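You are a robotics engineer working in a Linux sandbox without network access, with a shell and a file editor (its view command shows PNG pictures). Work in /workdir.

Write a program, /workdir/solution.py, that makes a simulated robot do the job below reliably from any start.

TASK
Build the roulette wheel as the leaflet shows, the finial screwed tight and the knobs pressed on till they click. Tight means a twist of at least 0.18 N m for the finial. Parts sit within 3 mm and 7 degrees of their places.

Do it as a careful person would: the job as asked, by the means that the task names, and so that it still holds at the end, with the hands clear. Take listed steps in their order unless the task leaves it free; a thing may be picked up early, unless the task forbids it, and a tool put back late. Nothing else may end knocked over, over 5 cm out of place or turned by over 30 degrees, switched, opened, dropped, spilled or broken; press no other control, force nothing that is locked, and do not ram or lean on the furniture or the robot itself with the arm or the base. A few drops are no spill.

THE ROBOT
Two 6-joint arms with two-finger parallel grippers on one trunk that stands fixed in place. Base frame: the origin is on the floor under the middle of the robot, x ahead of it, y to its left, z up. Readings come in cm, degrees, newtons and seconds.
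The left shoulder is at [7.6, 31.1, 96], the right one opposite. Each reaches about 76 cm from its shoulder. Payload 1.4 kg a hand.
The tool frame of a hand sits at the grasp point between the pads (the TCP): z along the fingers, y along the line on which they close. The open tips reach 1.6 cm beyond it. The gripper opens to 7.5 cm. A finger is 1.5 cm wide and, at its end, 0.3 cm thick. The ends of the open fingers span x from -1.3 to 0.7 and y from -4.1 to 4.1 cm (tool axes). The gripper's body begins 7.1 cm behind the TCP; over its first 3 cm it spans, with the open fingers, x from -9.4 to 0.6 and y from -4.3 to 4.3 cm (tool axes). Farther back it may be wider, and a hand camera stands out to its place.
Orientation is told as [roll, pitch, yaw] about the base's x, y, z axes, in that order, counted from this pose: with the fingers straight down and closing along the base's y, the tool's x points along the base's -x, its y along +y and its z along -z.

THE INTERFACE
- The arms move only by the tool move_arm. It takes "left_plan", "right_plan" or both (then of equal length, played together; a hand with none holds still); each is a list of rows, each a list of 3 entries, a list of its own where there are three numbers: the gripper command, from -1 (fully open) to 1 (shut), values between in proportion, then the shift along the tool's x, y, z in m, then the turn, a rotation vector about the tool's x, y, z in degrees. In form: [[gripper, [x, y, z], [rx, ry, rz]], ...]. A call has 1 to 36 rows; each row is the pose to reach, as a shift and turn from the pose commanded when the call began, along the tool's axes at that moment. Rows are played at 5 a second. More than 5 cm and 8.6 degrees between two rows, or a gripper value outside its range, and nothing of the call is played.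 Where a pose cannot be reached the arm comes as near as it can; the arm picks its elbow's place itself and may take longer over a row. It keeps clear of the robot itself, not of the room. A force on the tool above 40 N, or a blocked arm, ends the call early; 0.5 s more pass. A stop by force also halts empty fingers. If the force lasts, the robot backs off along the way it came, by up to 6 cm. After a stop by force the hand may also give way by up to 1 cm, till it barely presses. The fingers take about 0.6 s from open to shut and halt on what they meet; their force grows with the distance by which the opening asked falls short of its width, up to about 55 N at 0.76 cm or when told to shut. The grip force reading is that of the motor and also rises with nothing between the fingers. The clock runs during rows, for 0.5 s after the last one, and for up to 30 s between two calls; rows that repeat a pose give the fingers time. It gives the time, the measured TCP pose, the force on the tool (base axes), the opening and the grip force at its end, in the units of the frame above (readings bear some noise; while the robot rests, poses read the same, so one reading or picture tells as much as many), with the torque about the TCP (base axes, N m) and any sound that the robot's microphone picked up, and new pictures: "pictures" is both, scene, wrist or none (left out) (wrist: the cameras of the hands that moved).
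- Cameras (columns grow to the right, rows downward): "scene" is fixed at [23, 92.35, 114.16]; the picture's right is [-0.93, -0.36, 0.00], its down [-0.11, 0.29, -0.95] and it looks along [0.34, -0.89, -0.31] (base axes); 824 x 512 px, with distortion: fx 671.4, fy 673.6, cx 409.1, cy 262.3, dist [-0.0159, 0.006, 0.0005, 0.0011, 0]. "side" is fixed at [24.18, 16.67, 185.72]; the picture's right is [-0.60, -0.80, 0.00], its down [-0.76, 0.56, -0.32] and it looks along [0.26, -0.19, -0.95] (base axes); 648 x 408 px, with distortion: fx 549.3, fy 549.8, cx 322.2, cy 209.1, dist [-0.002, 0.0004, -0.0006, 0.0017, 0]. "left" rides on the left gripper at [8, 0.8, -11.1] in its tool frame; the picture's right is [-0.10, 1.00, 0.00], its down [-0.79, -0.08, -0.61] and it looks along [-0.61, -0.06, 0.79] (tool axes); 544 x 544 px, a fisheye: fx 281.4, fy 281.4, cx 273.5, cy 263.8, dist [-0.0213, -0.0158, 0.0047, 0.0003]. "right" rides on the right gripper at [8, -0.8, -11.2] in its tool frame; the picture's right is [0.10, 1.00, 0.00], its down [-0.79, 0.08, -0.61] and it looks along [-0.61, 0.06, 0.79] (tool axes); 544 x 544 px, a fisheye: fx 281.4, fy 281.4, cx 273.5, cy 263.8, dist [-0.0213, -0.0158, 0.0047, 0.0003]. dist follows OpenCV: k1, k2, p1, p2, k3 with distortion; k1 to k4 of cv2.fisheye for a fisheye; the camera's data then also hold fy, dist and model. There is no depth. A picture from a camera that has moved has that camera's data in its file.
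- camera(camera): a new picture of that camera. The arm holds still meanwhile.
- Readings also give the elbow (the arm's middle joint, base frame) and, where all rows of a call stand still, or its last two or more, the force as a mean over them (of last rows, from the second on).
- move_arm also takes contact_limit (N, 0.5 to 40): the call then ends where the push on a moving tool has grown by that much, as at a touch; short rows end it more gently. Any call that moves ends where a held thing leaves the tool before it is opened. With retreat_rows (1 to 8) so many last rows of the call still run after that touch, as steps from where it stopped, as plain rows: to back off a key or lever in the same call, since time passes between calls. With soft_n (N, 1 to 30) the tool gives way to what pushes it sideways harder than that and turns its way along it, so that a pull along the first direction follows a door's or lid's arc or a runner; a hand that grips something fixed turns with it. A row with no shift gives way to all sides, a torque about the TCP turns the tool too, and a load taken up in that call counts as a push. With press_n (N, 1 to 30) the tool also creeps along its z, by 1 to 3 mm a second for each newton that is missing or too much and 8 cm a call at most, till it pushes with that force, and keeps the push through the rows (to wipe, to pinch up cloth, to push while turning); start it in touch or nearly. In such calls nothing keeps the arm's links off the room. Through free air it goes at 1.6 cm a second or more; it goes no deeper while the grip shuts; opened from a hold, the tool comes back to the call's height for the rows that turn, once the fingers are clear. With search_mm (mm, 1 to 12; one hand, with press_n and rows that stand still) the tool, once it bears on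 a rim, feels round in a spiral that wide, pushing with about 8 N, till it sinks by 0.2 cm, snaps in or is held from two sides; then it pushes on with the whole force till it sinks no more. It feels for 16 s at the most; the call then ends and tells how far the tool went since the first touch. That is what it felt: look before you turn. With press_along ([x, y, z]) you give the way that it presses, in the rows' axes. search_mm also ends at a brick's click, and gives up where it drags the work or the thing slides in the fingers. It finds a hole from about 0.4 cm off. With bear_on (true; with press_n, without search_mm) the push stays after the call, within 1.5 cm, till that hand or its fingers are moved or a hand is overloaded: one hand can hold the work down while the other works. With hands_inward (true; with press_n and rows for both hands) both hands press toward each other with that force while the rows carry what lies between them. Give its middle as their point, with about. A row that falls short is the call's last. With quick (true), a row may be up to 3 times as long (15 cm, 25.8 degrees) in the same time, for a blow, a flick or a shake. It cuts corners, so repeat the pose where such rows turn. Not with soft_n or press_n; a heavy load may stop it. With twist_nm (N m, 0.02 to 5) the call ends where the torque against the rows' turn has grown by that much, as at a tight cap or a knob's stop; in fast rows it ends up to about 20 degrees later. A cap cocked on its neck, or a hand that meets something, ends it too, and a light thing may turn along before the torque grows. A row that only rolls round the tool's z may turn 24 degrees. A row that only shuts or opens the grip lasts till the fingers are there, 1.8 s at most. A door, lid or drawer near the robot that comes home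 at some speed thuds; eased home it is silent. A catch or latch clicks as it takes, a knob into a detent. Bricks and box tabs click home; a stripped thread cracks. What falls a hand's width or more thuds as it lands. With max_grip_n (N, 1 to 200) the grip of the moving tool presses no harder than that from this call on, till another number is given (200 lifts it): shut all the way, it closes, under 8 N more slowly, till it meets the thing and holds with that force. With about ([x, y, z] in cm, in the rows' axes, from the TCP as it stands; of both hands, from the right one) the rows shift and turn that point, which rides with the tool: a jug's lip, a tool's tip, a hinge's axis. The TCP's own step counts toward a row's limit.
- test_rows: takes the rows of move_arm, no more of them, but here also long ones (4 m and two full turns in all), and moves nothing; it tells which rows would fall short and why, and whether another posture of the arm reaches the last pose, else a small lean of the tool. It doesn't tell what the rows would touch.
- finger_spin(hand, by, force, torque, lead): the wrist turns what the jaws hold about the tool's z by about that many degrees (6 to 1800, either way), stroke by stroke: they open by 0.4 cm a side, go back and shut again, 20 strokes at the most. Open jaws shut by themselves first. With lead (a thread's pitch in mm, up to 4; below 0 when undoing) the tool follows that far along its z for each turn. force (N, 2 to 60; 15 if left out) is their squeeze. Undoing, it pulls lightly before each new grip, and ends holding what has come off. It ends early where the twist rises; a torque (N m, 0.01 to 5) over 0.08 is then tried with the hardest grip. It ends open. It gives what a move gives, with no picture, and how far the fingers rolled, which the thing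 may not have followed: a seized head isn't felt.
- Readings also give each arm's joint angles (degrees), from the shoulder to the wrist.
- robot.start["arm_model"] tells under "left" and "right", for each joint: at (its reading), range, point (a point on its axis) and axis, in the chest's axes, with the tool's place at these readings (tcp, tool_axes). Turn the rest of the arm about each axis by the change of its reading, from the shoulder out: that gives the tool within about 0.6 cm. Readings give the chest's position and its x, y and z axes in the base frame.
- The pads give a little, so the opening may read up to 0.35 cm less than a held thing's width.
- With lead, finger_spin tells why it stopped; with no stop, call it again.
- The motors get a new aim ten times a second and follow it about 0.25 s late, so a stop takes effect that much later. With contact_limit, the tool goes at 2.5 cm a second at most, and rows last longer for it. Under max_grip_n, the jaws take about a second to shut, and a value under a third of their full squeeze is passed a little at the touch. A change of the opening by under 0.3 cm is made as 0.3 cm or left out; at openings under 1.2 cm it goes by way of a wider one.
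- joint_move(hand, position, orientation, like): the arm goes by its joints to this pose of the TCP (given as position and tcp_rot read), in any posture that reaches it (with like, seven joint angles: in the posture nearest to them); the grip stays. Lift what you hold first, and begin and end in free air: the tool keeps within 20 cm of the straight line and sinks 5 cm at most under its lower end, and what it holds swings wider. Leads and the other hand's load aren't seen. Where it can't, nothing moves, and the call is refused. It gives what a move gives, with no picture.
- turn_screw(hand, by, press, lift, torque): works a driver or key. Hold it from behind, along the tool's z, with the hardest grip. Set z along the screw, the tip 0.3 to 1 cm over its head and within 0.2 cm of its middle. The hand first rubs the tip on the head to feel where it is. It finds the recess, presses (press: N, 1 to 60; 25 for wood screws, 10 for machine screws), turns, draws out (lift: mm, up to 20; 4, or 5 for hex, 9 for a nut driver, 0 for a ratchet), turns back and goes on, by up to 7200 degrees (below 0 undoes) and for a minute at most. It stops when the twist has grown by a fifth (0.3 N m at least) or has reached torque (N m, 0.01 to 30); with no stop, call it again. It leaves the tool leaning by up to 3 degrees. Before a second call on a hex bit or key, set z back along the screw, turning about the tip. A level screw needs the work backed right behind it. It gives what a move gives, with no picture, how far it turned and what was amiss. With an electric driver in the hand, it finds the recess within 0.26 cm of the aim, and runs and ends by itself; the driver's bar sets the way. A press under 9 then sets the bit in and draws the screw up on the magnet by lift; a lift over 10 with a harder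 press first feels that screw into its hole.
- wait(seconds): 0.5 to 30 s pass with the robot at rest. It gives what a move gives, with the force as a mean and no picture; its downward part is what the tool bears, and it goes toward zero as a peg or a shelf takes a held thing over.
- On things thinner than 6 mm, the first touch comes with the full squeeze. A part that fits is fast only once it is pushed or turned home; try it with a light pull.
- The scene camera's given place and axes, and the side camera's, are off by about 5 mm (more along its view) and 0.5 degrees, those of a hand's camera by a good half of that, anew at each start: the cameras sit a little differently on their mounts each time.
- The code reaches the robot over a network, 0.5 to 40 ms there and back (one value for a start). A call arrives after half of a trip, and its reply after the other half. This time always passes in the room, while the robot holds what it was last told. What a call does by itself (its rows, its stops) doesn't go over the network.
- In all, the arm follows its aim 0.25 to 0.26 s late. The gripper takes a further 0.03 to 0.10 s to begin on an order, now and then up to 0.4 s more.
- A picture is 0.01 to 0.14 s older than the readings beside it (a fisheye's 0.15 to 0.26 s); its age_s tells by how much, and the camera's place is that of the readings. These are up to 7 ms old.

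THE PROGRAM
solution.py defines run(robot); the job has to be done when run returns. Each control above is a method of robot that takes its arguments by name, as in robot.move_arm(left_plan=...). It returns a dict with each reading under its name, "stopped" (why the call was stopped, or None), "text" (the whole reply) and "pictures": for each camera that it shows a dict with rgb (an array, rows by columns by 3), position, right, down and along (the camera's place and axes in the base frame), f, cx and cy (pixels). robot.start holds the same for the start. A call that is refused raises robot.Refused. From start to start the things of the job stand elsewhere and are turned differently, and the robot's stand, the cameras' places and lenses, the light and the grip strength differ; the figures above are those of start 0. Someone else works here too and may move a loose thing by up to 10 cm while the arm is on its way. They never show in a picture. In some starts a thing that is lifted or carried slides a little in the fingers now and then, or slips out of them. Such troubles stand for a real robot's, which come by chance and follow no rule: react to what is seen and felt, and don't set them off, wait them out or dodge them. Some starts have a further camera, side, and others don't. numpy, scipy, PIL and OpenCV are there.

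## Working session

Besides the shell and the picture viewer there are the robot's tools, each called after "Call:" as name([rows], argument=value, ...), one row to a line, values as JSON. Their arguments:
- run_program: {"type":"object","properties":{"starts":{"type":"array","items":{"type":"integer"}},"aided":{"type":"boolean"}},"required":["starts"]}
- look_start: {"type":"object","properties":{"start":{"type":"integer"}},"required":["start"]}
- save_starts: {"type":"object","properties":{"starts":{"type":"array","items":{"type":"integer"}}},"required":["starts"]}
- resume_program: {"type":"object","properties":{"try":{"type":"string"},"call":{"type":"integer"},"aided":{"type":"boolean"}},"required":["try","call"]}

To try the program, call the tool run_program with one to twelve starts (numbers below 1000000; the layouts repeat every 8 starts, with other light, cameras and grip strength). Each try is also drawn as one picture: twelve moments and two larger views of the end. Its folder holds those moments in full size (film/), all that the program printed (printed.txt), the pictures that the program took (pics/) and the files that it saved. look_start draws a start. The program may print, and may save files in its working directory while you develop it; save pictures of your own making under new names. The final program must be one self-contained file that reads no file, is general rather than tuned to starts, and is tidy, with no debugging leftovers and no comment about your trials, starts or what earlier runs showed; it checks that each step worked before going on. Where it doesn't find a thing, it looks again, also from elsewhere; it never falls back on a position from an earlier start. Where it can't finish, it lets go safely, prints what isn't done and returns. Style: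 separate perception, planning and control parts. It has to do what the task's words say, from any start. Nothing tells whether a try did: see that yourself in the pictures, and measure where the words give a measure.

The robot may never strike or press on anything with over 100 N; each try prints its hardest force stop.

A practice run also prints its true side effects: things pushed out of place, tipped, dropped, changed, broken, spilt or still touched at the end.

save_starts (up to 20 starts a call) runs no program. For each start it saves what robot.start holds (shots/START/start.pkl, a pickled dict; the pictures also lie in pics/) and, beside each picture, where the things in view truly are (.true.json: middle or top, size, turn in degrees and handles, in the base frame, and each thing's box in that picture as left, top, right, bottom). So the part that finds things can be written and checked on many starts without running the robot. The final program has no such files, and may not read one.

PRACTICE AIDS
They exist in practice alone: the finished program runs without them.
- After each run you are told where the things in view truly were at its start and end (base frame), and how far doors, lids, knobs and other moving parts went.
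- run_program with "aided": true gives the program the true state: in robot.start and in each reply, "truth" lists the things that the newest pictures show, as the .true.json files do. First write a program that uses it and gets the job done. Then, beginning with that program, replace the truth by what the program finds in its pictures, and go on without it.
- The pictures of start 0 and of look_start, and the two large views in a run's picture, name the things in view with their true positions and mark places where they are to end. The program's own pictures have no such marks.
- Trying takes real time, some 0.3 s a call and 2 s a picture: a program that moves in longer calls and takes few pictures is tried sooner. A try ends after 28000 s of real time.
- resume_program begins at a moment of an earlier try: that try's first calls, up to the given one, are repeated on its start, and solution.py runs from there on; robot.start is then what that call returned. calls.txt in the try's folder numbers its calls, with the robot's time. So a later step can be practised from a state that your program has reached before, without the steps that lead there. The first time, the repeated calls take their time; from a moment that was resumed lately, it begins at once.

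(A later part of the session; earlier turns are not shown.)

```bash
cd /workdir; cat src/60_arm.py src/70_cell.py src/80_fitter.py
```

```text
# ======================================================================================
# Control
# ======================================================================================

SHAKE = np.array([0.6, 1.7, -1.5, 0.9, 0.6, 0.5]) * DEG
SCATTER = np.array([0.25, 0.25, 0.6, 1 * DEG, 1 * DEG, 1 * DEG])


class Dropped(Trouble):
    """A part has left the fingers."""


def reading_of(reply, side):
    turn = Rotation.from_euler("xyz", reply[side + "_tcp_rot"], degrees=True).as_matrix()
    return frame(reply[side + "_position"], turn @ HAND_DOWN)


def camera_of(picture):
    left, _, right = np.linalg.svd(np.array([picture["right"], picture["down"], picture["along"]], float).T)
    return frame(picture["position"], left @ right)


def quiver(aims, first, last):
    """Adds to rows of joint angles a to-and-fro whose strength runs from first to last."""
    strengths = np.linspace(first, last, len(aims))
    return [aim + SHAKE * strength * (-1) ** k for k, (aim, strength) in enumerate(zip(aims, strengths))]


def off_plate(reading):
    """An aim, moved ahead or up just so far that the robot does not hold the hand back from its plate."""
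    moves = (shifted(reading, step * way) for step in np.arange(0, 3, 0.1) for way in (AHEAD, UP))
    return next((moved for moved in moves if plate_gap(moved) > 0.3), reading)


class Link:
    """The robot, its newest readings, and the sounds that it has picked up."""

    def __init__(self, robot):
        self.robot, self.reply, self.sounds = robot, robot.start, ""

    def move(self, side, rows):
        try:
            self.reply = self.robot.move_arm(**{side + "_plan": rows})
        except self.robot.Refused as refusal:
            raise Trouble(f"the robot refused a move: {refusal}") from None
        self.sounds += f"{self.reply.get('heard') or ''}"
        return self.reply["stopped"] or ("out of reach" if "out of reach" in self.reply["text"] else None)

    def picture(self, side):
        return self.robot.camera(camera=side)["pictures"][side]


class Arm:
    """Moves one hand to true poses. Friction in the joints is shaken out by a fading quiver."""

    def __init__(self, link, side):
        self.link, self.side, self.other = link, side, None
        self.aim = reading_of(link.reply, side)
        base = np.array(link.reply["chest position"], float) + (6, 30 if side == "left" else -30, 0)
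        picture = link.reply["pictures"][side]
        self.model = ArmModel(base, inverse(self.aim) @ camera_of(picture), picture)
        self.opening, self.grip, self.parked = OPEN, None, False
        self.lag = np.zeros(6)

    @property
    def joints(self):
        return joints_for(self.model.base, reading_of(self.link.reply, self.side))

    @property
    def hand(self):
        return self.model.hand(self.joints)

    @property
    def gap(self):
        return self.link.reply[self.side + "_finger_gap"]

    @property
    def twist(self):
        """The torque that resists a clockwise turn about the vertical."""
        return self.link.reply[self.side + "_ft_torque"][2]

    def aim_for(self, pose, force=0 * UP, point=None):
        """The joint angles to aim at for the hand to be at a pose, bearing its load and pushing on a point."""
        joints = self.model.joints(nudged(pose, self.lag))
        if joints is None:
            raise Trouble("a place is out of reach")
        push = self.model.strain(joints, force, pose[:3, 3] if point is None else point) if force.any() else 0
        return joints + self.burden(joints) + push

    def burden(self, joints):
        """The give of the joints under what the hand holds."""
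        if not self.grip:
            return 0
        return self.model.strain(joints, self.grip.kind.weight * UP, (self.model.hand(joints) @ self.grip.pose)[:3, 3])

    def play(self, aims):
        """Plays rows of joint angles."""
        poses, self.parked = [self.aim], False
        for joints in aims:
            poses += line_between(poses[-1], off_plate(tool_pose(self.model.base, joints)), 4.9, 8.4 * DEG)
        for first in range(1, len(poses), 36):
            batch = poses[first:first + 36]
            steps = [inverse(self.aim) @ pose for pose in batch]
            stop = self.link.move(self.side, [[1 - 2 * self.opening / OPEN, (step[:3, 3] / 100).tolist(),
                                               (rotation_vector(step[:3, :3]) / DEG).tolist()] for step in steps])
            self.aim = reading_of(self.link.reply, self.side) if stop else batch[-1]
            if self.grip and self.gap < 0.4 * self.grip.kind.gap:
                name, self.grip = self.grip.kind.name, None
                raise Dropped(f"the {name} slipped out of the fingers")
            if stop:
                raise Trouble(f"the {self.side} arm was stopped: {stop}")

    def follow(self, path, speed):
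        """Runs along a dense path at so many cm a row, starting and ending gently."""
        self.play(self.paced(path, speed) + [self.aim_for(path[-1])])

    def paced(self, path, speed):
        aims = np.array([joints_for(self.model.base, self.aim)] + [self.aim_for(pose) for pose in path])
        steps = [step_between(a, b) for a, b in zip([self.hand] + path, path)]
        rows = np.cumsum([0] + [max(length(step[:3]) / speed, length(step[3:]) / (7.5 * DEG), 1e-6) for step in steps])
        count = math.ceil(rows[-1]) + 1
        paces = np.minimum(1, 0.5 * np.minimum(np.arange(1, count + 1), np.arange(count, 0, -1)))
        times = np.cumsum(paces) / paces.sum() * rows[-1]
        return list(np.array([np.interp(times, rows, column) for column in aims.T]).T)

    def settle(self, pose, level=0.15, height=0.15):
        """Brings the hand, in free air, to a nearby pose within some limits, and learns how it trails its aim."""
        for _ in range(6):
            self.play(self.paced(line_between(self.hand, pose), 1.5) + quiver([self.aim_for(pose)] * 10, 1.0, 0.0))
            miss = step_between(self.hand, pose)
            note("settle", self.side, self.grip and self.grip.kind.name, self.joints[2] / DEG, miss[:3], self.lag[:3], quiet=True)
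            self.lag = np.clip(self.lag + miss - 0.7 * np.clip(miss, -SCATTER, SCATTER), -3 * SCATTER, 3 * SCATTER)
            if length(miss[:2]) < level and abs(miss[2]) < height:
                break

    def feel(self, path, push, point):
        """Goes along a path with a quiver, pushing down on a point with a force that grows to push."""
        forces = np.minimum(np.arange(1, len(path) + 1) / 4, 1) * push
        aims = [self.aim_for(pose, -force * UP, point) for pose, force in zip(path, forces)]
        self.play(quiver(aims, 0.8, 0.6) + quiver(aims[-1:] * 5, 0.5, 0.0))

    def press(self, pose, force, point):
        """Stays at a pose while pushing on a point with a force."""
        aim = self.aim_for(pose, force, point)
        self.play(list(np.linspace(joints_for(self.model.base, self.aim), aim, 4))[1:] + quiver([aim] * 4, 0.4, 0.0))

    def relax(self):
        """Stops pushing on anything."""
        self.play(list(np.linspace(joints_for(self.model.base, self.aim), self.joints + self.burden(self.joints), 4))[1:])

        self.opening = opening
        self.play([joints_for(self.model.base, self.aim)] * 2)

    def shoot(self):
        load = (self.grip.kind.shape, self.grip.pose) if self.grip else None
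        return Shot(self.model, self.link.picture(self.side), self.joints, self.gap, load)
class Cell:
    """The two arms, how they get about, and how they look round."""

    def __init__(self, robot):
        self.link, self.world = Link(robot), World()
        self.arms = [Arm(self.link, side) for side in SIDES]
        self.arms[0].other, self.arms[1].other = self.arms[::-1]
        self.surveys = 0

    def travel(self, arm, pose, floor=0.0):
        path = Space(self.world, arm, floor=floor, margin=0.3).route(arm.hand, pose, max(arm.gap, arm.opening * (not arm.grip)), arm.grip)
        arm.follow(path, 3.0 if arm.grip else 4.5)

    def go(self, arm, pose, opening=None, floor=0.0, within=0.6):
        """Brings a hand to a pose, with the other arm out of the way, and opens it there as wanted."""
        self.park(arm.other, floor)
        self.travel(arm, pose, floor)
        arm.opening = arm.opening if opening is None else opening
        arm.settle(pose, within, within)

    def park(self, arm, floor=0.0):
        if not arm.parked:
            self.travel(arm, parking_pose(arm.model.base, arm.grip.lean if arm.grip else 5 * DEG), floor)
            arm.parked = True

    def rise(self, arm, height):
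        arm.settle(Space(self.world, arm).highest(arm.hand, height), 0.6, 0.6)

    def shots_from(self, arm, poses, floor=0.0):
        """Takes a picture at each of some poses that the hand can get to."""
        for pose, opening in zip(poses, itertools.cycle((OPEN, 5.5, 3.5))):
            try:
                self.go(arm, pose, opening, floor, within=np.inf)
            except Trouble as trouble:
                note("no shot", trouble)
                continue
            yield arm.shoot()

    def overview(self):
        self.surveys += 1
        return [shot for arm in self.arms if not arm.grip
                for shot in self.shots_from(arm, survey_poses(arm.model.base, self.surveys - 1))]

    def survey(self):
        """Looks over the table with both hands and learns the arms' errors from the bowl."""
        for arm in sorted(self.arms, key=lambda arm: abs(arm.hand[1, 3])):
            self.park(arm)
        shots, sightings = [], []
        while not sightings:
            if self.surveys == 3:
                raise Trouble("the bowl is nowhere to be seen")
            shots = self.overview()
            for arm in self.arms:
                arm.model.sight_fingers([shot for shot in shots if shot.model is arm.model])
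            sightings = list(filter(None, map(sight_bowl, shots)))
        self.learn(shots, sightings)
        for arm in self.arms:
            poses = calibration_poses(Space(self.world, arm, floor=11), self.world.bowl.pose, 6)
            for shot in self.shots_from(arm, poses, floor=11):
                shots.append(shot)
                sightings += filter(None, [sight_bowl(shot, self.world.bowl.pose)])
        if self.learn(shots, sightings) > 1:
            self.world.take_stock(self.overview())

    def learn(self, shots, sightings):
        """Sets up the arms' models and the world anew; gives the number of places where the bowl has stood."""
        result, world = calibrate_allowing_a_move(sightings), self.world
        for model, errors in result.errors.items():
            model.errors = errors
        world.bowl = Thing(A_BOWL, result.bowls[-1])
        world.height, world.things = world.bowl.point[2], [world.bowl]
        note("learn", len(sightings), result.cost, np.round(result.misfits, 1), world.bowl.point, yaw_of(world.bowl.pose) / DEG, len(result.bowls))
        for arm in self.arms:
            arm.model.cloth = cloth_colour([shot.view() for shot in shots if shot.model is arm.model], world.bowl.pose)
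        world.take_stock(shots)
        return len(result.bowls)

    def find_bowl(self, shots):
        """Takes the bowl's pose from the first of some shots that shows it well; gives False if none does."""
        bowl = self.world.bowl
        for shot in shots:
            sighting = sight_bowl(shot, bowl.pose, self.world.filled_slots)
            if sighting and length(sighting.bowl[:3, 3] - carry(shot.view().hand, shot.model.mount[:3, 3])) < 48:
                note("bowl", step_between(bowl.pose, sighting.bowl) / np.repeat([1, DEG], 3))
                bowl.place = upright((*sighting.bowl[:2, 3], self.world.height), yaw_of(sighting.bowl))
                return True
        return False

    def seek_bowl(self):
        """Looks for the bowl from above its last place, with a free hand, and then from farther off."""
        for arm in sorted(self.arms, key=lambda arm: length(self.world.bowl.point - arm.model.base)):
            if not arm.grip:
                poses = calibration_poses(Space(self.world, arm, floor=13), self.world.bowl.pose, 3)
                if self.find_bowl(self.shots_from(arm, poses + survey_poses(arm.model.base, 0), floor=13)):
                    return
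        raise Trouble("the bowl is nowhere to be seen")
class Fitter:
    """Takes parts and puts them down or into their seats, checking each step."""

    RUBS = ((0.1, 0.3, 1.0), (0.3, 0.5, 1.0), (0.5, 0.7, 1.0), (0.7, 0.2, 2.0), (0.3, 0.9, 3.0))

    def __init__(self, cell):
        self.cell, self.world = cell, cell.world

    def look(self, arm, *trackers, yaws=(0.0,)):
        """Takes a picture, and finds in it what the hand holds and the tracked things."""
        shot = arm.shoot()
        if arm.grip:
            if not arm.grip.update(shot.view(past_load=False)):
                raise Trouble(f"the {arm.grip.kind.name} sits askew in the fingers")
            shot.load = (arm.grip.kind.shape, arm.grip.pose)
        view = shot.view()
        for tracker in trackers:
            if not tracker.update(view, yaws):
                raise Missing(tracker.thing, shot)
            tracker.thing.found_at(tracker.pose)
        return view

    def approach(self, grasp):
        """Brings the open hand round a loose part, looking as it comes down; gives the pose that it should have."""
        arm, part, kind = grasp.arm, grasp.thing, grasp.thing.kind
        turn = grasp.yaw - yaw_of(part.pose)

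        def hand():
            return grasp_pose(kind, part.pose, yaw_of(part.pose) + turn if kind.grip_turns else grasp.yaw, grasp.lean)

        space = Space(self.world, arm, part, without=[part], margin=0)
        tracker = Tracker(self.world, part, spread(0.7, 0.3, 0.4 * DEG, 4 * DEG))
        if PLATE.cuts(part.point[None], carry(raised(hand(), 3), arm.model.mount[:3, 3]), 1.2)[0]:
            for pose in close_poses(Space(self.world, arm), part, 2):
                self.cell.go(arm, pose, OPEN)
                self.look(arm, tracker)
        self.cell.go(arm, space.highest(hand(), 5), kind.opening)
        if part.on:
            view = self.look(arm, Tracker(self.world, part.on, tracker.doubt))
            self.world.check_tray(view, part)
            tracker = Tracker(self.world, part, spread(0.2, 0.15, 0.6 * DEG, 3 * DEG))
            if not tracker.update(view):
                raise Missing(part)
            part.found_at(tracker.pose)
        else:
            self.look(arm, tracker)
        if not tracker.sightings:
            raise Missing(part)
        arm.settle(space.highest(hand(), min(kind.height - kind.tip_height, 2) + 0.5), 0.25, 0.4)
        self.look(arm, tracker)
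        arm.settle(hand())
        self.look(arm, tracker)
        return hand()

    def take(self, grasp):
        """Closes the hand on a loose part and lifts it; a grip that is not as it should be is taken anew."""
        arm, part, kind = grasp.arm, grasp.thing, grasp.thing.kind
        for allowed in (0.3, 0.4, 0.6):
            wanted = self.approach(grasp)
            arm.set_grip(0)
            note("closed", kind.name, arm.gap, step_between(wanted, arm.hand)[:3])
            if abs(arm.gap - kind.gap) < 0.3 and abs(arm.hand[2, 3] - wanted[2, 3]) < allowed:
                break
            arm.set_grip(kind.opening)
        else:
            raise Missing(part)
        held = inverse(arm.hand) @ part.pose
        held[1, 3] = 0
        self.world.things.remove(part)
        arm.grip = Grip(kind, grasp.lean, held, held, Thing(kind, part.place, part.on))
        self.cell.rise(arm, 2)
        self.look(arm)

    def let_go(self, arm, thing):
        """Opens the hand, leaving a thing behind, and draws back a little."""
        arm.grip = None
        self.world.things.append(thing)
        arm.relax()
        arm.set_grip(thing.kind.opening)
        self.cell.rise(arm, min(thing.kind.height - thing.kind.tip_height, 2) + 1)

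    @staticmethod
    def hand_for(grasp, place):
        """The hand's pose that has its part upright at a place."""
        pose = upright(place[:3, 3], yaw_of(place)) @ inverse(grasp.arm.grip.pose)
        turn = wrapped(grasp.yaw - hand_yaw(pose))
        return swung(pose, place[:3, 3], round(turn / math.pi) * math.pi if grasp.thing.kind is A_DEFLECTOR else turn)

    def put(self, grasp):
        if grasp.thing.on is None:
            self.set_down(grasp)
        else:
            self.seat(grasp)

    def set_down(self, grasp):
        """Stands the held part on the table."""
        arm, place = grasp.arm, grasp.thing
        self.cell.go(arm, raised(self.hand_for(grasp, place.pose), 2))
        self.look(arm)
        pose = self.hand_for(grasp, place.pose)
        arm.settle(raised(pose, 0.9), 0.2, 0.3)
        arm.feel(line_between(raised(pose, 0.9), raised(pose, -0.6), 0.17), 0, place.point)
        left_at = arm.hand @ arm.grip.pose
        part = Thing(place.kind, upright(left_at[:3, 3], yaw_of(left_at)))
        note("set down", part.kind.name, step_between(place.pose, left_at)[:3])
        self.let_go(arm, part)

    def seat(self, grasp):
        """Lowers the held part into its seat, lets go, and sees that it sits there."""
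        arm, seat, kind = grasp.arm, grasp.thing, grasp.thing.kind
        tracker = Tracker(self.world, seat.on, spread(0.5, 0.3, 0.4 * DEG, (4 if kind is A_KNOB else 2) * DEG))

        def hand():
            mouth = tracker.pose @ raised(seat.place, kind.entry)
            return self.hand_for(grasp, raised(mouth, -kind.entry))

        self.cell.go(arm, Space(self.world, arm).highest(hand(), kind.entry + (3.3 if kind is A_DEFLECTOR else 2.2)))
        self.look(arm, tracker, yaws=np.array([0, -8, 8, -16, 16] if kind is A_KNOB else [0]) * DEG)
        arm.settle(raised(hand(), kind.entry + 0.7), 0.15, 0.3)
        self.look(arm, tracker)
        pose = self.enter(arm, hand(), kind)
        if kind is A_KNOB:
            self.click_on(arm, pose, seat)
        elif kind is A_FINIAL:
            self.start_thread(arm, pose, seat)
        yaw = yaw_of(arm.hand @ arm.grip.pose) - yaw_of(seat.on.pose)
        part = Thing(kind, seat.place if kind is A_DEFLECTOR else upright(seat.place[:3, 3], yaw), seat.on)
        self.let_go(arm, part)
        self.confirm(arm, part, tracker)

    def enter(self, arm, pose, kind):
        """Feels the held part down to a pose; where it stands on a rim or jams, it is rubbed round till it sinks."""
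        point, rubs = (pose @ arm.grip.pose)[:3, 3], list(self.RUBS)
        arm.settle(raised(pose, kind.entry + 0.45), 0.1, 0.3)
        arm.feel(line_between(raised(pose, kind.entry + 0.45), raised(pose, kind.entry - 0.5), 0.12), 0, point)
        before = np.inf
        while (height := arm.hand[2, 3] - pose[2, 3]) > 0.27:
            note("enter", kind.name, height, arm.hand[:2, 3] - pose[:2, 3], len(rubs))
            if height < kind.entry - 0.6:
                pose = shifted(pose, (arm.hand[:3, 3] - pose[:3, 3]) * (1, 1, 0))
            if height < min(before - 0.25, kind.entry - 0.3):
                arm.feel(line_between(raised(pose, height), raised(pose, max(height - 1.5, -0.1)), 0.17), 1.0, point)
            elif rubs:
                first, last, push = rubs.pop(0)
                arm.feel(spiral(raised(pose, height - 0.2), first, last), push, point)
            elif height < 0.45:
                break
            else:
                raise Trouble(f"the {kind.name} does not go into its seat")
            before = height
        note("entered", kind.name, height, arm.hand[:2, 3] - pose[:2, 3], len(rubs))
        return shifted(pose, (arm.hand[:3, 3] - pose[:3, 3]) * (1, 1, 0))

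    def click_on(self, arm, pose, seat):
        """Presses the held knob on till it clicks, going with the rotor as that tips."""
        link, rotor = self.cell.link, seat.on.on
        strength, link.sounds = arm.model.strength(pose, seat.point), ""
        for force, share in zip((3, 6, 9, 13, 16, 19, 22, 25), (0, 0.45, 1, 1, 1, 1, 1, 1)):
            if "snap" not in link.sounds and force < strength + 3:
                tipped = rotor_tipped(rotor, seat.point, share * ROTOR_PLAY)
                arm.press(tipped @ pose, -min(force, strength) * tipped[:3, 2], carry(tipped, seat.point))
                note("press", force, strength, step_between(pose, arm.hand) / np.repeat([1, DEG], 3), link.sounds)
        arm.press(tipped @ pose, -3 * UP, seat.point)
        arm.press(pose, 0 * UP, seat.point)
        if "snap" not in link.sounds:
            raise Trouble("a knob does not click on")

    def start_thread(self, arm, pose, seat):
        """Gives the finial its first part of a turn before it is let go."""
        space = Space(self.world, arm, seat)
        poses = [swung(raised(pose, -0.35), seat.point, -turn * DEG) for turn in range(6, 121, 6)]
        poses = list(itertools.takewhile(lambda pose: space.room(raised(pose, 0.35), 3.8, reserve=4 * DEG) > 0, poses))
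        arm.play([arm.aim_for(pose) for pose in poses + poses[-1:] * 2])

    def confirm(self, arm, part, tracker):
        """Sees that a part that has been let go sits in its seat; if not, it counts as loose."""
        view = arm.shoot().view()
        tracker.doubt = tracker.doubt + spread(0.1, 0.1, 0.3 * DEG, (4 if part.kind is A_KNOB else 0.5) * DEG)
        tracker.update(view)
        expected = tracker.pose @ part.place
        match = locate(view, part.kind.shape, expected, spread(0.1, 0.3, 3 * DEG, 3 * DEG), self.world.blockers(part))
        step = step_between(expected, match.pose)
        note("confirm", part.kind.name, match.score, match.share, step / np.repeat([1, DEG], 3))
        if match.score < 0.65 or length(step[:3]) > 0.4 or length(step[3:5]) > 7 * DEG:
            note("NOT SEATED")
```

```bash
cd /workdir; cat src/85_turner.py src/90_job.py; cat dev/tail.py dev/build.sh dev/rp.py dev/pv.py dev/lib.py
```

```text
class Turner:
    """Turns the finial, the rotor by it, and the bowl by its rim."""

    def __init__(self, cell, fitter):
        self.cell, self.world, self.fitter = cell, cell.world, fitter
        self.idle_twist, self.tries = 0.0, 0

    def surround(self, arm, finial, yaw, lean, tipped=np.eye(4)):
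        """Brings the open hand round the finial; gives a function from the hand's yaw to its pose there."""
        tracker = Tracker(self.world, finial, spread(0.4, 0.3, 0.8 * DEG, 1 * DEG), tipped @ finial.pose)

        def hand(yaw):
            return frame(tracker.pose[:3, 3], tipped[:3, :3]) @ grasp_pose(A_FINIAL, np.eye(4), yaw, lean)

        space = Space(self.world, arm)
        self.cell.travel(arm, space.highest(hand(yaw), 4.5))
        arm.opening = A_FINIAL.opening + 0.4
        for rise in (4, 1.6, 0):
            arm.settle(space.highest(hand(yaw), rise), 0.12 + 0.1 * rise, 0.15 + 0.1 * rise)
            shot = arm.shoot()
            if not tracker.update(shot.view()):
                raise Missing(finial, shot)
        return hand, tracker

    @staticmethod
    def grip_finial(arm):
        arm.set_grip(0)
        if abs(arm.gap - A_FINIAL.gap) > 0.3:
            raise Trouble("the fingers have missed the finial")

    def run_down(self, finial):
        """Screws the finial down stroke by stroke, until it must be seated and the rotor turns with it."""
        stroke = plan_stroke(self.world, self.cell.arms, finial, 130 * DEG)
        arm, ends, twists = stroke.arm, [], []
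        note("stroke", arm.side, stroke.lean / DEG, stroke.first / DEG, stroke.last / DEG)
        self.cell.park(arm.other)
        hand, tracker = self.surround(arm, finial, stroke.last, stroke.lean)
        for yaw in (stroke.last, stroke.first):
            arm.follow([hand(between) for between in np.linspace(hand_yaw(arm.hand), yaw, 30)], 2)
            arm.settle(hand(yaw))
            tracker.doubt = tracker.doubt + spread(0.12, 0.04, 0.3 * DEG, 0.1 * DEG)
            tracker.update(arm.shoot().view())
            ends.append(np.r_[yaw, tracker.pose[:3, 3]])
        finial.found_at(tracker.pose)
        steps = np.linspace(ends[1], ends[0], 2 + int(stroke.span / (7.5 * DEG)))
        start = finial.place[2, 3]

        def aims(rows, push=0.0):
            height = finial.place[2, 3] - start - push
            return [arm.aim_for(grasp_pose(A_FINIAL, frame(row[1:] + height * UP), row[0], stroke.lean)) for row in rows]

        turns = (start - FINIAL_TIGHT) / THREAD_PITCH + 1.3
        for _ in range(math.ceil(turns * 2 * math.pi / stroke.span)):
            self.grip_finial(arm)
            arm.play(aims([*steps, steps[-1]], push=0.3))
            twists.append(arm.twist)
            note("stroke", arm.twist, arm.gap, step_between(hand(stroke.last), arm.hand) / np.repeat([1, DEG], 3))
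            lowest = max(FINIAL_TIGHT, finial.place[2, 3] - THREAD_PITCH * stroke.span / (2 * math.pi))
            finial.place = raised(finial.place, lowest - finial.place[2, 3])
            arm.play(aims(steps[-1:]))
            arm.set_grip(A_FINIAL.opening)
            arm.play(aims([*steps[::-1], steps[0]]))
        self.idle_twist = max(0.0, float(np.median(twists)))
        self.cell.rise(arm, 4)

    def tighten(self, finial):
        """Tightens the finial while the other hand holds the rotor down on the bowl."""
        stroke = plan_stroke(self.world, self.cell.arms, finial, 100 * DEG)
        brakes, self.tries = plan_brakes(self.world, stroke, finial), self.tries + 1
        if not brakes:
            raise Trouble("the other hand cannot hold the rotor")
        brake = brakes[3 * (self.tries - 1) % len(brakes)]
        worker, helper, rotor = stroke.arm, stroke.arm.other, finial.on
        self.cell.go(helper, raised(brake.pose, 3), 0)
        seen = Tracker(self.world, rotor, spread(0.6, 0.3, 0.4 * DEG, 1 * DEG))
        shot = helper.shoot()
        if not seen.update(shot.view()):
            raise Missing(rotor, shot)
        shift = seen.pose[:3, 3] - rotor.point
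        pose, point, tipped = shifted(brake.pose, shift), brake.point + shift, rotor_tipped(rotor, brake.point)
        helper.settle(raised(pose, 0.7), 0.2, 0.3)
        forces = np.linspace(0, min(brake.strength, 14), 5)
        for force in forces[1:]:
            helper.press(raised(pose, -0.4), -force * UP, point)
        note("braking", forces[-1], step_between(pose, helper.hand) / np.repeat([1, DEG], 3))
        try:
            self.world.finial_tight = self.twist_home(finial, brake.stroke, tipped)
            self.cell.rise(worker, 4)
        finally:
            for force in forces[2::-1]:
                helper.press(pose, -force * UP, point)
        self.cell.park(worker)
        self.cell.rise(helper, 3)
        if not self.world.finial_tight:
            raise Trouble("the finial does not come tight")

    def twist_home(self, finial, stroke, tipped):
        """Turns in small steps until the twist is well above what is asked; gives False if it never is."""
        arm, yaws = stroke.arm, np.arange(stroke.first, stroke.last - 0.01, -5 * DEG)
        hand, _ = self.surround(arm, finial, stroke.first, stroke.lean, tipped)
        for _ in range(12):
            arm.settle(hand(stroke.first))
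            self.grip_finial(arm)
            twists = [0.0]
            for yaw in yaws[1:]:
                arm.play([arm.aim_for(hand(yaw))] * 3)
                twists.append(arm.twist - self.idle_twist)
                if min(twists[-2:]) > 0.28 or twists[-1] > 0.42:
                    break
            note("twists", self.idle_twist, np.array(twists))
            arm.relax()
            arm.set_grip(A_FINIAL.opening + 0.4)
            if sorted(twists)[-2] > 0.24 or twists[-1] > 0.42:
                return True
            arm.follow([hand(back) for back in yaws[::-1]], 2)
        return False

    def spin(self, finial, angle):
        """Spins the rotor clockwise by its tight finial."""
        stroke = plan_stroke(self.world, self.cell.arms, finial, angle)
        arm, cross = stroke.arm, self.world.fitted(A_CROSS)[0]
        note("spin", arm.side, angle / DEG, stroke.span / DEG, stroke.lean / DEG)
        self.cell.park(arm.other)
        hand, _ = self.surround(arm, finial, stroke.first, stroke.lean)
        self.grip_finial(arm)
        arm.follow([hand(yaw) for yaw in np.linspace(stroke.first, stroke.last, 30)], 2)
        arm.set_grip(A_FINIAL.opening)
        cross.place = swung(cross.place, cross.place[:3, 3], -stroke.span)
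        self.cell.rise(arm, 4)

    def find_cross(self):
        """Sees how the cross is turned, and on which of its pins the knobs are."""
        cross = self.world.fitted(A_CROSS)[0]
        arm = min(self.cell.arms, key=lambda arm: length(cross.point - arm.model.base))
        for pose in close_poses(Space(self.world, arm), cross, 3):
            self.cell.go(arm, pose, OPEN)
            view, knobs = arm.shoot().view(), self.world.fitted(A_KNOB)
            blockers = as_blockers(self.world.fitted(A_FINIAL), 0.05)
            match = locate(view, CROSS, cross.pose, spread(0.4, 0.3, 0.5 * DEG, 30 * DEG), blockers, np.arange(-45, 45, 5) * DEG)
            note("cross", match.score, step_between(cross.pose, match.pose) / np.repeat([1, DEG], 3))
            if match.score > 0.72:
                turned = [match.pose @ upright((0, 0, 0), quarter * 90 * DEG) for quarter in range(4)]
                doubt = spread(0.1, 0.1, 1 * DEG, 1 * DEG)
                cross.found_at(max(turned, key=lambda pose: sum(locate(view, KNOB, pose @ knob.place, doubt, blockers).score
                                                                for knob in knobs)))
                return
        raise Missing(self.world.bowl)

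    def shift_bowl(self, shift):
        """Takes the bowl by its rim and slides it."""
        arm, bowl = shift.arm, self.world.bowl
        note("shift", arm.side, shift.bearing / DEG, shift.way, step_between(bowl.pose, shift.goal) / np.repeat([1, DEG], 3))
        tracker = Tracker(self.world, bowl, spread(0.5, 0.3, 0.4 * DEG, 2 * DEG))
        self.cell.go(arm, raised(rim_pose(bowl.pose, shift.bearing, shift.way), 3), RIM_OPENING)
        self.fitter.look(arm, tracker)
        pose = rim_pose(bowl.pose, shift.bearing, shift.way)
        hold = inverse(bowl.pose) @ pose
        arm.settle(pose, 0.25, 0.25)
        arm.set_grip(0)
        if not 1.5 < arm.gap < 2.5:
            raise Trouble("the fingers have missed the bowl's rim")
        goal = shifted(shift.goal, (bowl.point[2] - shift.goal[2, 3]) * UP)
        arm.follow([place @ hold for place in line_between(bowl.pose, goal, 0.5, 2 * DEG)], 0.8)
        arm.relax()
        arm.set_grip(RIM_OPENING)
        moved = arm.hand @ inverse(hold)
        bowl.place = upright((*moved[:2, 3], self.world.height), yaw_of(moved))
        self.cell.rise(arm, 4)
        self.cell.seek_bowl()
class Job:
    """Builds the wheel in the leaflet's order, and picks up the thread again after a setback."""

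    MOST_SETBACKS, MOST_SHIFTS = 20, 10

    def __init__(self, robot):
        self.cell = Cell(robot)
        self.world, self.arms = self.cell.world, self.cell.arms
        self.fitter = Fitter(self.cell)
        self.turner = Turner(self.cell, self.fitter)
        self.setbacks = self.shifts = 0
        self.cross_seen = False

    def build(self):
        if self.world.bowl is None:
            self.cell.survey()
        trouble = None
        while self.world.still_to_fit() or not self.world.finial_tight:
            mark(self)
            try:
                if trouble:
                    trouble, cause = None, trouble
                    self.recover(cause)
                self.advance()
            except Trouble as new:
                note("TROUBLE", new, where())
                trouble, self.setbacks = new, self.setbacks + 1
                if self.setbacks > self.MOST_SETBACKS:
                    raise

    def advance(self):
        """Does the next piece of work."""
        kind = (self.world.still_to_fit() + [A_KNOB])[0]
        holder = next((arm for arm in self.arms if arm.grip), None)
        if holder:
            self.finish_carry(holder)
        elif kind is not A_DEFLECTOR and not middle_is_handy(self.world, self.arms) and self.draw_bowl_in():
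            pass
        elif kind is A_KNOB and not self.world.finial_tight:
            self.screw()
        elif kind is not A_KNOB or self.present_pin():
            self.fetch(kind)

    def fetch(self, kind):
        """Takes a loose part toward its seat, unless the bowl has to be moved first."""
        if not self.world.loose(kind):
            raise Missing(Thing(kind, np.eye(4)))
        plan = plan_carry(self.world, self.arms, kind, 0.5)
        if kind is A_DEFLECTOR and plan.cost > FAIR_COST and self.turn_slots_near():
            return
        if plan.cost == np.inf:
            plan = plan_carry(self.world, self.arms, kind, 0.0)
        if plan.cost == np.inf:
            raise Trouble(f"no arm can bring the {kind.name} to its seat")
        note("PLAN", kind.name, plan.take.arm.side, "%.1f" % plan.cost, "lean %.0f yaws %.0f %.0f" % (plan.take.lean / DEG, plan.take.yaw / DEG, plan.put.yaw / DEG), plan.take.thing.point[:2], plan.put.thing.point)
        self.fitter.take(plan.take)
        self.fitter.put(plan.put)

    def finish_carry(self, arm):
        """Brings a part that is already in a hand to a seat, or else back to the table."""
        kind, home = arm.grip.kind, arm.grip.home
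        grasp = plan_put(self.world, arm, self.world.open_seats(kind)) if arm.grip.setbacks < 2 else None
        places = [home] if home.on else bare_places(self.world, kind, [arm], arm.hand[:3, 3], 8)
        grasp = grasp or plan_put(self.world, arm, places)
        arm.grip.setbacks += 1
        if grasp is None:
            raise Trouble(f"there is no place to put the {kind.name}")
        self.fitter.put(grasp)

    def shift_bowl(self, awkwardness, turns):
        shift = plan_shift(self.world, self.arms, awkwardness, turns) if self.shifts < self.MOST_SHIFTS else None
        if shift:
            self.shifts += 1
            self.turner.shift_bowl(shift)
        return shift is not None

    def turn_slots_near(self):
        part = self.world.loose(A_DEFLECTOR)[0]
        arm = min(self.arms, key=lambda arm: length(part.root.point - arm.model.base))
        return self.shift_bowl(slots_awkwardness(arm, self.world.open_seats(A_DEFLECTOR)), np.arange(-60, 61, 15) * DEG)

    def draw_bowl_in(self):
        parts = [thing.point for thing in self.world.loose(A_KNOB)] or [self.world.bowl.point]
        worker = min(self.arms, key=lambda arm: length(np.mean(parts + [self.world.bowl.point] * 4, axis=0) - arm.model.base))
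        return self.shift_bowl(middle_awkwardness(worker), np.array([0, -15, 15]) * DEG)

    def screw(self):
        finial, self.cross_seen = self.world.fitted(A_FINIAL)[0], False
        if finial.place[2, 3] > FINIAL_TIGHT + 0.01:
            self.turner.run_down(finial)
        else:
            self.turner.tighten(finial)

    def present_pin(self):
        """Gives True once the cross has been seen with an empty pin where a hand can press hard enough."""
        if not self.cross_seen:
            self.turner.find_cross()
            self.cross_seen = True
        angle = plan_spin(self.world, self.arms)
        if angle:
            self.cross_seen = False
            self.turner.spin(self.world.fitted(A_FINIAL)[0], angle)
        return not angle

    def back_off(self):
        """Takes both hands off the work; a part that is held stays held."""
        for arm in sorted(self.arms, key=lambda arm: -arm.hand[2, 3]):
            if not arm.parked:
                arm.relax()
                if not arm.grip and arm.opening == 0 and arm.gap > 0.3:
                    arm.set_grip(arm.gap + 1.5)
                self.cell.rise(arm, 4)

    def recover(self, trouble):
        """Brings what is known up to date after a setback."""
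        self.back_off()
        self.cross_seen = False
        if isinstance(trouble, Missing) and trouble.thing.root is self.world.bowl:
            self.cell.seek_bowl()
        elif isinstance(trouble, Missing) and trouble.thing.on:
            self.world.things.remove(trouble.thing)
        elif isinstance(trouble, (Missing, Dropped)):
            shots = self.cell.overview() + getattr(trouble, "shots", [])
            self.cell.find_bowl(shots)
            self.world.take_stock(shots)

    def stand_down(self):
        """Puts down what is held and takes the hands clear."""
        for arm in self.arms:
            for _ in range(2):
                try:
                    if arm.grip:
                        arm.grip.setbacks = 2
                        self.finish_carry(arm)
                    self.cell.park(arm)
                except Trouble:
                    with suppress(Trouble):
                        self.back_off()

    def left_undone(self):
        undone = [kind.name for kind in self.world.still_to_fit()]
        return undone + ["tightening the finial"] * (not self.world.finial_tight)


def run(robot):
    job = Job(robot)
    try:
        job.build()
    except Trouble as trouble:
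        print(f"Stopped, as {trouble}. Not done: {', '.join(job.left_undone())}.")
    else:
        print("The wheel is built.")
    job.stand_down()

# ---------------- dev harness ----------------
import pickle, os, time, traceback, copy, sys, glob
np.set_printoptions(precision=2,suppress=True,linewidth=200)
LOG=[]; T0=time.time(); BASE=[0]; SHOTLOG=[]
def note(*a,quiet=False):
    s=' '.join(('%.2f'%x if isinstance(x,float) else str(x)) for x in a)
    with open('quiet.txt' if quiet else 'notes.txt','a') as f: f.write('[%d %.0fs] '%(BASE[0]+len(LOG),time.time()-T0)+s+'\n')
def where(): return ' <'.join('%s:%d'%(f.name,f.lineno) for f in traceback.extract_tb(sys.exc_info()[2])[::-1][:5])
class Recorder:
    def __init__(s,robot): s._r=robot; s.start=robot.start; s.Refused=robot.Refused
    def __getattr__(s,name):
        if name.startswith('_'): raise AttributeError(name)
        f=getattr(s._r,name)
        def call(**kw):
            try: rep=f(**kw)
            except s.Refused as e: note('REFUSED',e); raise
            keep={k:v for k,v in rep.items() if k not in('scene','side','left','right')}
            LOG.append(name)
            with open('log.pkl','ab') as g: pickle.dump((name,kw,keep),g)
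            if rep.get('stopped'): note('STOPPED',name,rep['stopped'])
            if rep.get('heard'): note('HEARD',rep['heard'])
            for l in rep['text'].split('\n'):
                if 'out of reach' in l: note('SHORT',l[:200])
            return rep
        return call
def named():
    N={id(v):k for k,v in globals().items() if isinstance(v,(Shape,Lathe,Convex,Kind)) or (isinstance(v,type) and v.__module__==__name__)}
    return N
def mark(job):
    N=named()
    class Pick(pickle.Pickler):
        def persistent_id(s,o): return 'robot' if isinstance(o,Recorder) else N.get(id(o))
    n=BASE[0]+len(LOG); T=job.world.table; keep=T.views,T.points; T.views=T.points=None
    with open('ck_%d.pkl'%n,'wb') as f: Pick(f).dump(job)
    T.views,T.points=keep
def restore(path,robot):
    class U(pickle.Unpickler):
        def persistent_load(s,k): return robot if k=='robot' else globals()[k]
    job=U(open(path,'rb')).load(); T=job.world.table; T.points=T.place(np.dstack(np.meshgrid(*map(np.arange,T.SIZE)))); return job
real_run=run
def run(robot):
    r=Recorder(robot); pickle.dump(robot.start,open('log.pkl','wb'))
    try:
        if robot.start.get('time',0)>0.5 and RESUME:
            t=robot.start['time']; path=[p for p in RESUME if abs(restore('../'+p,r).cell.link.reply['time']-t)<1.5 or len(RESUME)==1][0]
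            job=restore('../'+path,r); BASE[0]=int(path.split('_')[-1][:-4]); keep=Job
            globals()['Job']=lambda robot:job; job.MOST_SETBACKS=job.setbacks+MORE
            if 'main' in globals(): return main(job)
        else: Job.MOST_SETBACKS=MORE
        real_run(r); note('END')
    except Exception: note(traceback.format_exc()); print(traceback.format_exc()[-600:])
RESUME=[]; MORE=10
#!/bin/bash
# usage: build.sh [extra code]   (dev build)
cd /workdir; (for f in src/*.py; do cat $f; echo; echo; done; cat dev/tail.py; echo "$1") > solution.py; python -m py_compile solution.py
"""offline replay helper: J=replay(run,ck) -> job with a Replay robot, using that run's solution.py"""
import sys,os,pickle,glob,time,traceback
import numpy as np
def boot(run,src=False):
    G={'__name__':'__main__'}
    if src: code=''.join(open(f).read()+'\n\n' for f in sorted(glob.glob('/workdir/src/*.py')))+open('/workdir/dev/tail.py').read()
    else: code=open(f'/workdir/runs/{run}/solution.py').read() if os.path.exists(f'/workdir/runs/{run}/solution.py') else open('/workdir/solution.py').read()
    exec(compile(code,'sol','exec'),G); return G
def log_of(run):
    f=open(f'/workdir/runs/{run}/log.pkl','rb'); first=pickle.load(f); L=[]
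    while True:
        try: L.append(pickle.load(f))
        except Exception: return first,L
class End(Exception): pass
class Rep:
    class Refused(Exception): pass
    def __init__(s,run,at=0,stop=10**9): s.start,s.log=log_of(run); s.i=at; s.stop=stop
    def __getattr__(s,name):
        if name.startswith('_'): raise AttributeError(name)
        def call(**kw):
            if s.i>=min(len(s.log),s.stop) or s.log[s.i][0]!=name: raise End((s.i,name))
            s.i+=1; return s.log[s.i-1][2]
        return call
def replay(run,ck,stop=10**9,src=False,base=0):
    G=boot(run,src); r=Rep(run,ck-base,stop-base); G['note']=lambda *a,quiet=False:quiet or print('[%d]'%(r.i+base),*[('%.2f'%x if isinstance(x,float) else x) for x in a]); G['mark']=lambda j:0
    job=G['restore'](f'/workdir/runs/{run}/ck_{ck}.pkl',r); job.MOST_SETBACKS=99
    return G,job,r
"""pv.py run call1 call2 ... : montage of the camera pictures taken at these calls -> m1.png"""
import sys; sys.path.insert(0,'/workdir/dev')
from rp import log_of
import numpy as np, cv2
run=sys.argv[1]; first,L=log_of(run); base=0; zoom=False; ims=[]
for a in sys.argv[2:]:
    if a.startswith('b'): base=int(a[1:]); continue
    if a=='z': zoom=True; continue
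    if a=='f': zoom=False; continue
    i=int(a)-base-1
    while L[i][0]!='camera': i-=1
    p=list(L[i][2]['pictures'].values())[0]; im=(255*(p['rgb'][:,:,::-1]/255.)**.7).astype(np.uint8)
    im=cv2.resize(im[140:340,170:370],(420,420),interpolation=cv2.INTER_CUBIC) if zoom else cv2.resize(im[:400,20:524],(420,333))
    im=np.pad(im,((0,420-len(im)),(0,0),(0,0)))
    cv2.putText(im,str(i+1+base),(4,18),0,.6,(255,255,255),2); ims.append(im)
n=min(3,len(ims)); ims+= [0*ims[0]]*(-len(ims)%n)
cv2.imwrite('/workdir/m1.png',np.vstack([np.hstack(ims[k:k+n]) for k in range(0,len(ims),n)]))
"""loads src modules into one namespace for dev scripts"""
import glob,os,pickle,sys,time
for _f in sorted(glob.glob('/workdir/src/*.py')): exec(compile(open(_f).read(),_f,'exec'),globals())
np.set_printoptions(precision=2,suppress=True,linewidth=200)
from mont import mont
def crop(view,P,r,size=400,matches=(),gamma=0.7):
    u=view.project(np.array(P,float)); h=2*r*281/length(view.eye-P); s=size/h
    M=np.array([[s,0,size/2-s*u[0]],[0,s,size/2-s*u[1]]])
    im=cv2.warpAffine((255*(view.rgb[:,:,::-1]/255.)**gamma).astype(np.uint8),M,(size,size),flags=cv2.INTER_CUBIC)
    for m in matches:
        if m.outline is None: continue
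        px=view.project(carry(m.pose,m.outline.rows[:,:3])) @M[:,:2].T+M[:,2]
        for p,w in zip(px,m.weights): cv2.circle(im,tuple(np.round(p*8).astype(int)),12,(0,0,255) if w>.4 else (255,0,0),-1,cv2.LINE_AA,3)
        cv2.putText(im,'%.2f'%m.score,(2,14),0,.5,(255,255,255))
    return im
BASES={'left':np.array([6,30,96.]),'right':np.array([6,-30,96.])}
def read_pose_(rep,side): return frame(rep[side+'_position'],Rotation.from_euler('xyz',rep[side+'_tcp_rot'],degrees=True).as_matrix()@HAND_DOWN)
def cam_pose_(pic):
    u,_,vt=np.linalg.svd(np.array([pic['right'],pic['down'],pic['along']],float).T); return frame(pic['position'],u@vt)
def logpics(run,tag=None): return [e for e in pickle.load(open(f'/workdir/runs/{run}/log.pkl','rb')) if e['kind']=='pic' and (tag is None or e['tag']==tag)]
import traceback
def note(*a,quiet=False): print(*a)
def load_ck(run,name,robot=None):
    class U(pickle.Unpickler):
        def persistent_load(s,k): return robot if k=='robot' else globals()[k]
    return U(open(f'/workdir/runs/{run}/ck_{name}.pkl','rb')).load()
def load_log(run):
    f=open(f'/workdir/runs/{run}/log.pkl','rb'); first=pickle.load(f)
    if not isinstance(first,dict): return first
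    L=[]
    while True:
        try: L.append(pickle.load(f))
        except Exception: return first,L
class ReplayEnd(Exception): pass
class Replay:
    class Refused(Exception): pass
    def __init__(s,run,at=0):
        s.start,s.log=load_log(run); s.i=at
    def __getattr__(s,name):
        if name.startswith('_'): raise AttributeError(name)
        def call(**kw):
            if s.i>=len(s.log) or s.log[s.i][0]!=name: raise ReplayEnd((s.i,name))
            s.i+=1; return s.log[s.i-1][2]
        return call
import json
KINDS={'bowl':A_BOWL,'bearing':A_BEARING,'rotor':A_ROTOR,'turret':A_TURRET,'cross':A_CROSS,'deflector':A_DEFLECTOR,'finial':A_FINIAL,'knob':A_KNOB}
def tpose(t): return upright([*t['centre'][:2],t['foot_top_z'][0]],t['yaw']*DEG)
def true_things(k):
    seen={}
    for f in glob.glob(f'/workdir/shots/{k}/pics/*.true.json')+glob.glob(f'/workdir/shots/{k}/*.true.json'):
        j=json.load(open(f)); j=j if isinstance(j,list) else [v for v in j.values() if isinstance(v,list)][0]
        for t in j: seen[(t['name'],tuple(t['centre']))]=t
    T=[Thing(KINDS[t['name'].split()[-1]],tpose(t)) for t in seen.values()]
    d=[t.pose for t in T if t.kind is A_DEFLECTOR]; m=np.mean([p[:3,3] for p in d],0); m[2]=74
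    return T+[Thing(A_TRAY,upright(m,yaw_of(d[0])))]
def ideal(side): return ArmModel(BASES[side],frame((8,.8 if side=='left' else -.8,-11.1)),None)
def load_survey(r):
    d=pickle.load(open('/workdir/dev/surveys.pkl','rb'))[r]; M=[]
    for b,m,e in d['models']: M.append(ArmModel(b,m,d['shots'][0][1])); M[-1].errors=e
    shots=[Shot(M[k],p,j,g) for k,p,j,g in d['shots']]
    for m in M: m.cloth=cloth_colour([s.view() for s in shots if s.model is m],d['bowl'])
    return M,shots,d['bowl']
```

```bash
cd /workdir; head -70 runs/043_start115/notes.txt | cut -c1-220; ls runs/043_start115 | head -50; ls runs/043_start115/film
```

```text
[33 59s] learn 6 21.01 [0.4 0.4 1.7 2.6 1.8 2.3] [ 33.85 -30.48  75.03] 1.56 1
[33 61s] large rotor 0.90 [ 44.5 -61. ]
[33 65s] large tray 0.97 [ 24.75 -59.25]
[33 66s] large cross 0.95 [43.  -4.5]
[33 67s] spot [30.   -6.25] 4 [ 8.05 10.05  6.62  2.42 -5.17] [ 0.98  0.99  1.    1.   -0.18]
[33 67s] spot [22.25  2.25] 4 [  5.37   4.83   6.58   2.52 -12.84] [ 0.65  0.47  0.97  1.   -0.44]
[33 67s] spot [22.75 -5.25] 4 [  5.59   3.76   4.9    1.99 -12.94] [ 0.68  0.39  0.72  0.78 -0.44]
[33 67s] spot [82.  -7.5] 3 [ 6.26  9.87  6.63  2.9  21.78] [0.83 0.86 0.88 0.93 0.78]
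[33 67s] spot [47.75  6.  ] 4 [ -3.54  -6.09  -1.83   1.96 -24.8 ] [-0.42 -0.53 -0.25  0.7  -0.82]
[33 67s] spot [41.    9.75] 4 [ -3.63  -5.66  -1.75   1.89 -20.5 ] [-0.43 -0.51 -0.25  0.7  -0.68]
[33 68s] spot [34.  -3.5] 4 [ -4.12  -5.52  -1.84   1.83 -21.05] [-0.5  -0.52 -0.27  0.74 -0.71]
[33 68s] spot [27.25  1.25] 4 [ -4.2   -5.23  -1.69   1.88 -23.52] [-0.51 -0.51 -0.26  0.79 -0.8 ]
[33 70s] stock [('rot', 44.0, -60.4), ('tra', 24.8, -58.9), ('cro', 43.0, -4.6), ('scr', 69.1, -36.4), ('tur', 29.9, -6.3), ('fin', 22.2, 2.3), ('bea', 23.0, -5.6), ('kno', 47.6, 5.9), ('kno', 40.8, 9.7), ('kno', 34.0, -
[61 111s] SHORT right hand out of reach, approached as far as the arm can: row 4 (row 4: the arm would meet the robot's body; short by 0.4 cm and 1.0 degrees)
[61 111s] no shot the right arm was stopped: out of reach
[70 123s] learn 17 105.85 [4.5 2.5 1.6 2.6 1.6 3.8 1.5 0.7 2.  2.3 2.1 2.4 1.3 2.  3.6 3.5 1.7] [ 33.97 -30.62  74.72] 1.07 1
[70 127s] large rotor 0.91 [ 44.25 -61.25]
[70 129s] large tray 0.89 [ 24.75 -59.5 ]
[70 129s] large cross 0.95 [43.25 -4.75]
[70 131s] spot [30.25 -6.25] 4 [ 7.7  10.13  6.75  2.51 -4.13] [ 0.94  0.97  0.99  1.   -0.14]
[70 131s] spot [22.5  2.5] 4 [ 5.23  5.73  6.49  2.44 -7.8 ] [ 0.63  0.55  0.97  1.   -0.27]
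[70 131s] spot [23. -5.] 4 [  5.45   3.7    4.64   1.78 -13.36] [ 0.66  0.38  0.69  0.73 -0.45]
[70 131s] spot [82.  8.] 4 [ 5.65  8.97  6.23  2.73 18.53] [0.78 0.79 0.83 0.87 0.68]
[70 131s] spot [48.25  5.75] 4 [ -2.25  -4.51  -1.19   1.96 -19.04] [-0.26 -0.4  -0.17  0.69 -0.63]
[70 131s] spot [41.5   9.75] 4 [ -3.66  -5.65  -1.81   1.89 -20.3 ] [-0.43 -0.51 -0.26  0.7  -0.67]
[70 131s] spot [27.75  1.5 ] 4 [ -2.43  -3.62  -1.06   1.72 -14.81] [-0.29 -0.35 -0.16  0.68 -0.5 ]
[70 131s] spot [34.5 -3.5] 4 [ -2.28  -3.78  -1.05   1.75 -17.83] [-0.27 -0.34 -0.15  0.66 -0.59]
[70 131s] spot [82.25 18.5 ] 4 [ 6.25  9.74  6.6   2.86 21.58] [0.85 0.86 0.88 0.89 0.78]
[70 132s] spot [ 19.25 -71.25] 4 [ -1.72  -3.09  -1.7   -0.59 -10.21] [-0.2  -0.28 -0.24 -0.21 -0.36]
[70 134s] stock [('rot', 43.8, -60.6), ('tra', 24.6, -58.9), ('cro', 43.4, -4.8), ('scr', 67.2, -34.4), ('tur', 30.3, -6.3), ('fin', 22.6, 2.2), ('bea', 23.3, -5.6), ('kno', 48.1, 5.7), ('kno', 41.3, 9.6), ('kno', 27.5, 
[70 135s] PLAN deflector right 0.7 lean 10 yaws 276 271 [ 22.85 -66.07] [ 44.97 -30.41  77.72]
[73 140s] see tray 0.99 0.74 [ 0.11 -0.31  0.39 -0.56  0.14 -0.  ]
[73 140s] see deflector 0.93 1.00 [ 0.01  0.05  0.11 -0.14  0.07  0.23]
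[75 142s] see deflector 0.93 1.00 [ 0.02  0.06  0.12 -0.04  0.17  0.04]
[77 144s] see deflector 0.91 1.00 [ 0.09  0.   -0.04 -0.12  0.19 -0.02]
[78 144s] closed deflector 1.08 [-0.16 -0.07  0.14]
[80 146s] held 0.85 0.78 [ 0.02 -0.02 -0.01 -1.   -0.77 -0.  ]
[81 148s] STOPPED move_arm stopped in row 8 (right hand): the held thing left the tool; the commanded pose is now the measured one
[81 148s] TROUBLE the deflector slipped out of the fingers play:1954 <follow:1960 <travel:2016 <go:2021 <seat:2219
[115 180s] bowl [ 0.    0.06 -0.17 -0.04 -0.12 -0.1 ]
[115 180s] large rotor 0.86 [ 44.25 -61.25]
[115 181s] large tray 0.92 [ 24.5 -59.5]
[115 181s] large cross 0.96 [43.25 -4.75]
[115 181s] spot [30.5 -6.5] 4 [ 8.07 10.47  6.73  2.5  -4.85] [ 0.97  0.99  1.    1.   -0.16]
[115 181s] spot [22.5   2.25] 4 [  4.32   5.02   6.14   2.17 -12.87] [ 0.55  0.57  0.97  1.   -0.46]
[115 181s] spot [ 33.   -58.75] 4 [1.7  2.38 2.14 1.62 1.63] [0.22 0.21 0.29 0.55 0.06]
[115 181s] spot [22.75 -5.5 ] 4 [  6.09   5.18   4.78   1.67 -12.  ] [ 0.76  0.55  0.74  0.73 -0.42]
[115 181s] spot [48.25  5.75] 4 [ -3.31  -5.92  -1.7    2.04 -24.63] [-0.39 -0.52 -0.23  0.73 -0.82]
[115 181s] spot [41.5  9.5] 4 [ -3.85  -6.01  -1.79   1.91 -24.84] [-0.45 -0.53 -0.25  0.71 -0.82]
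[115 181s] spot [27.75  1.25] 4 [ -4.2   -5.12  -1.85   1.76 -23.9 ] [-0.52 -0.52 -0.28  0.77 -0.83]
[115 181s] spot [34.5 -3.5] 4 [ -3.92  -5.39  -2.19   1.68 -20.21] [-0.47 -0.49 -0.32  0.64 -0.68]
[115 182s] stock [('rot', 43.8, -60.5), ('tra', 24.7, -58.8), ('cro', 43.4, -4.8), ('scr', 65.6, -24.3), ('tur', 30.3, -6.3), ('fin', 22.6, 2.3), ('bea', 23.3, -5.6), ('kno', 48.0, 5.8), ('kno', 41.3, 9.7), ('kno', 27.6,
[115 182s] PLAN deflector right 0.7 lean 10 yaws 276 271 [ 22.85 -65.96] [ 44.98 -30.37  77.72]
[118 187s] see tray 0.99 0.75 [ 0.14 -0.38  0.38 -0.6   0.11  0.09]
[118 187s] see deflector 0.38 1.00 [ 0.21  0.38 -0.15 -0.04  0.07 -0.54]
[118 187s] TROUBLE the deflector is not to be found approach:2145 <take:2161 <fetch:2516 <advance:2502 <build:2484
[120 189s] PLAN deflector right 0.7 lean 10 yaws 276 271 [ 22.53 -61.77] [ 44.98 -30.37  77.72]
[123 191s] see tray 0.99 0.89 [ 0.02 -0.01 -0.04 -0.59  0.05 -0.05]
[123 191s] see deflector 0.92 1.00 [ 0.01  0.08  0.09 -0.15  0.05  0.31]
[125 193s] see deflector 0.93 1.00 [ 0.05  0.07  0.11 -0.18  0.12 -0.15]
[127 195s] see deflector 0.90 1.00 [-0.03 -0.03 -0.01  0.02  0.25 -0.02]
[128 195s] closed deflector 1.08 [-0.01 -0.01  0.03]
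[130 198s] held 0.78 0.80 [-0.04 -0.02 -0.01  0.07  0.56 -0.1 ]
[130 198s] slid 0.78 0.80 [-0.04 -0.02 -0.01  0.07  0.56 -0.1 ]
[133 202s] held 0.84 0.78 [-0.    0.01  0.01 -0.1  -0.53  0.02]
[133 202s] see bowl 0.86 0.72 [ 0.38 -0.11 -0.08 -0.34 -0.24  0.36]
[135 205s] held 0.85 0.78 [-0.01  0.    0.01 -0.02 -0.46 -0.03]
[135 205s] see bowl 0.85 0.59 [ 0.03  0.03  0.    0.11 -0.02  0.02]
[138 209s] enter deflector 0.36 [ 0.02 -0.02] 5
[139 210s] entered deflector 0.19 [ 0.06 -0.03] 5
calls.txt
ck_118.pkl
ck_143.pkl
ck_165.pkl
ck_187.pkl
ck_210.pkl
ck_232.pkl
ck_254.pkl
ck_276.pkl
ck_322.pkl
ck_325.pkl
ck_330.pkl
ck_332.pkl
ck_369.pkl
ck_374.pkl
ck_376.pkl
ck_410.pkl
ck_70.pkl
ck_81.pkl
film
film.png
log.pkl
notes.txt
pics
printed.txt
quiet.txt
solution.py
00_0s.png
01_39s.png
02_78s.png
03_116s.png
04_170s.png
05_216s.png
06_310s.png
07_387s.png
08_536s.png
09_740s.png
10_821s.png
11_950s.png
```

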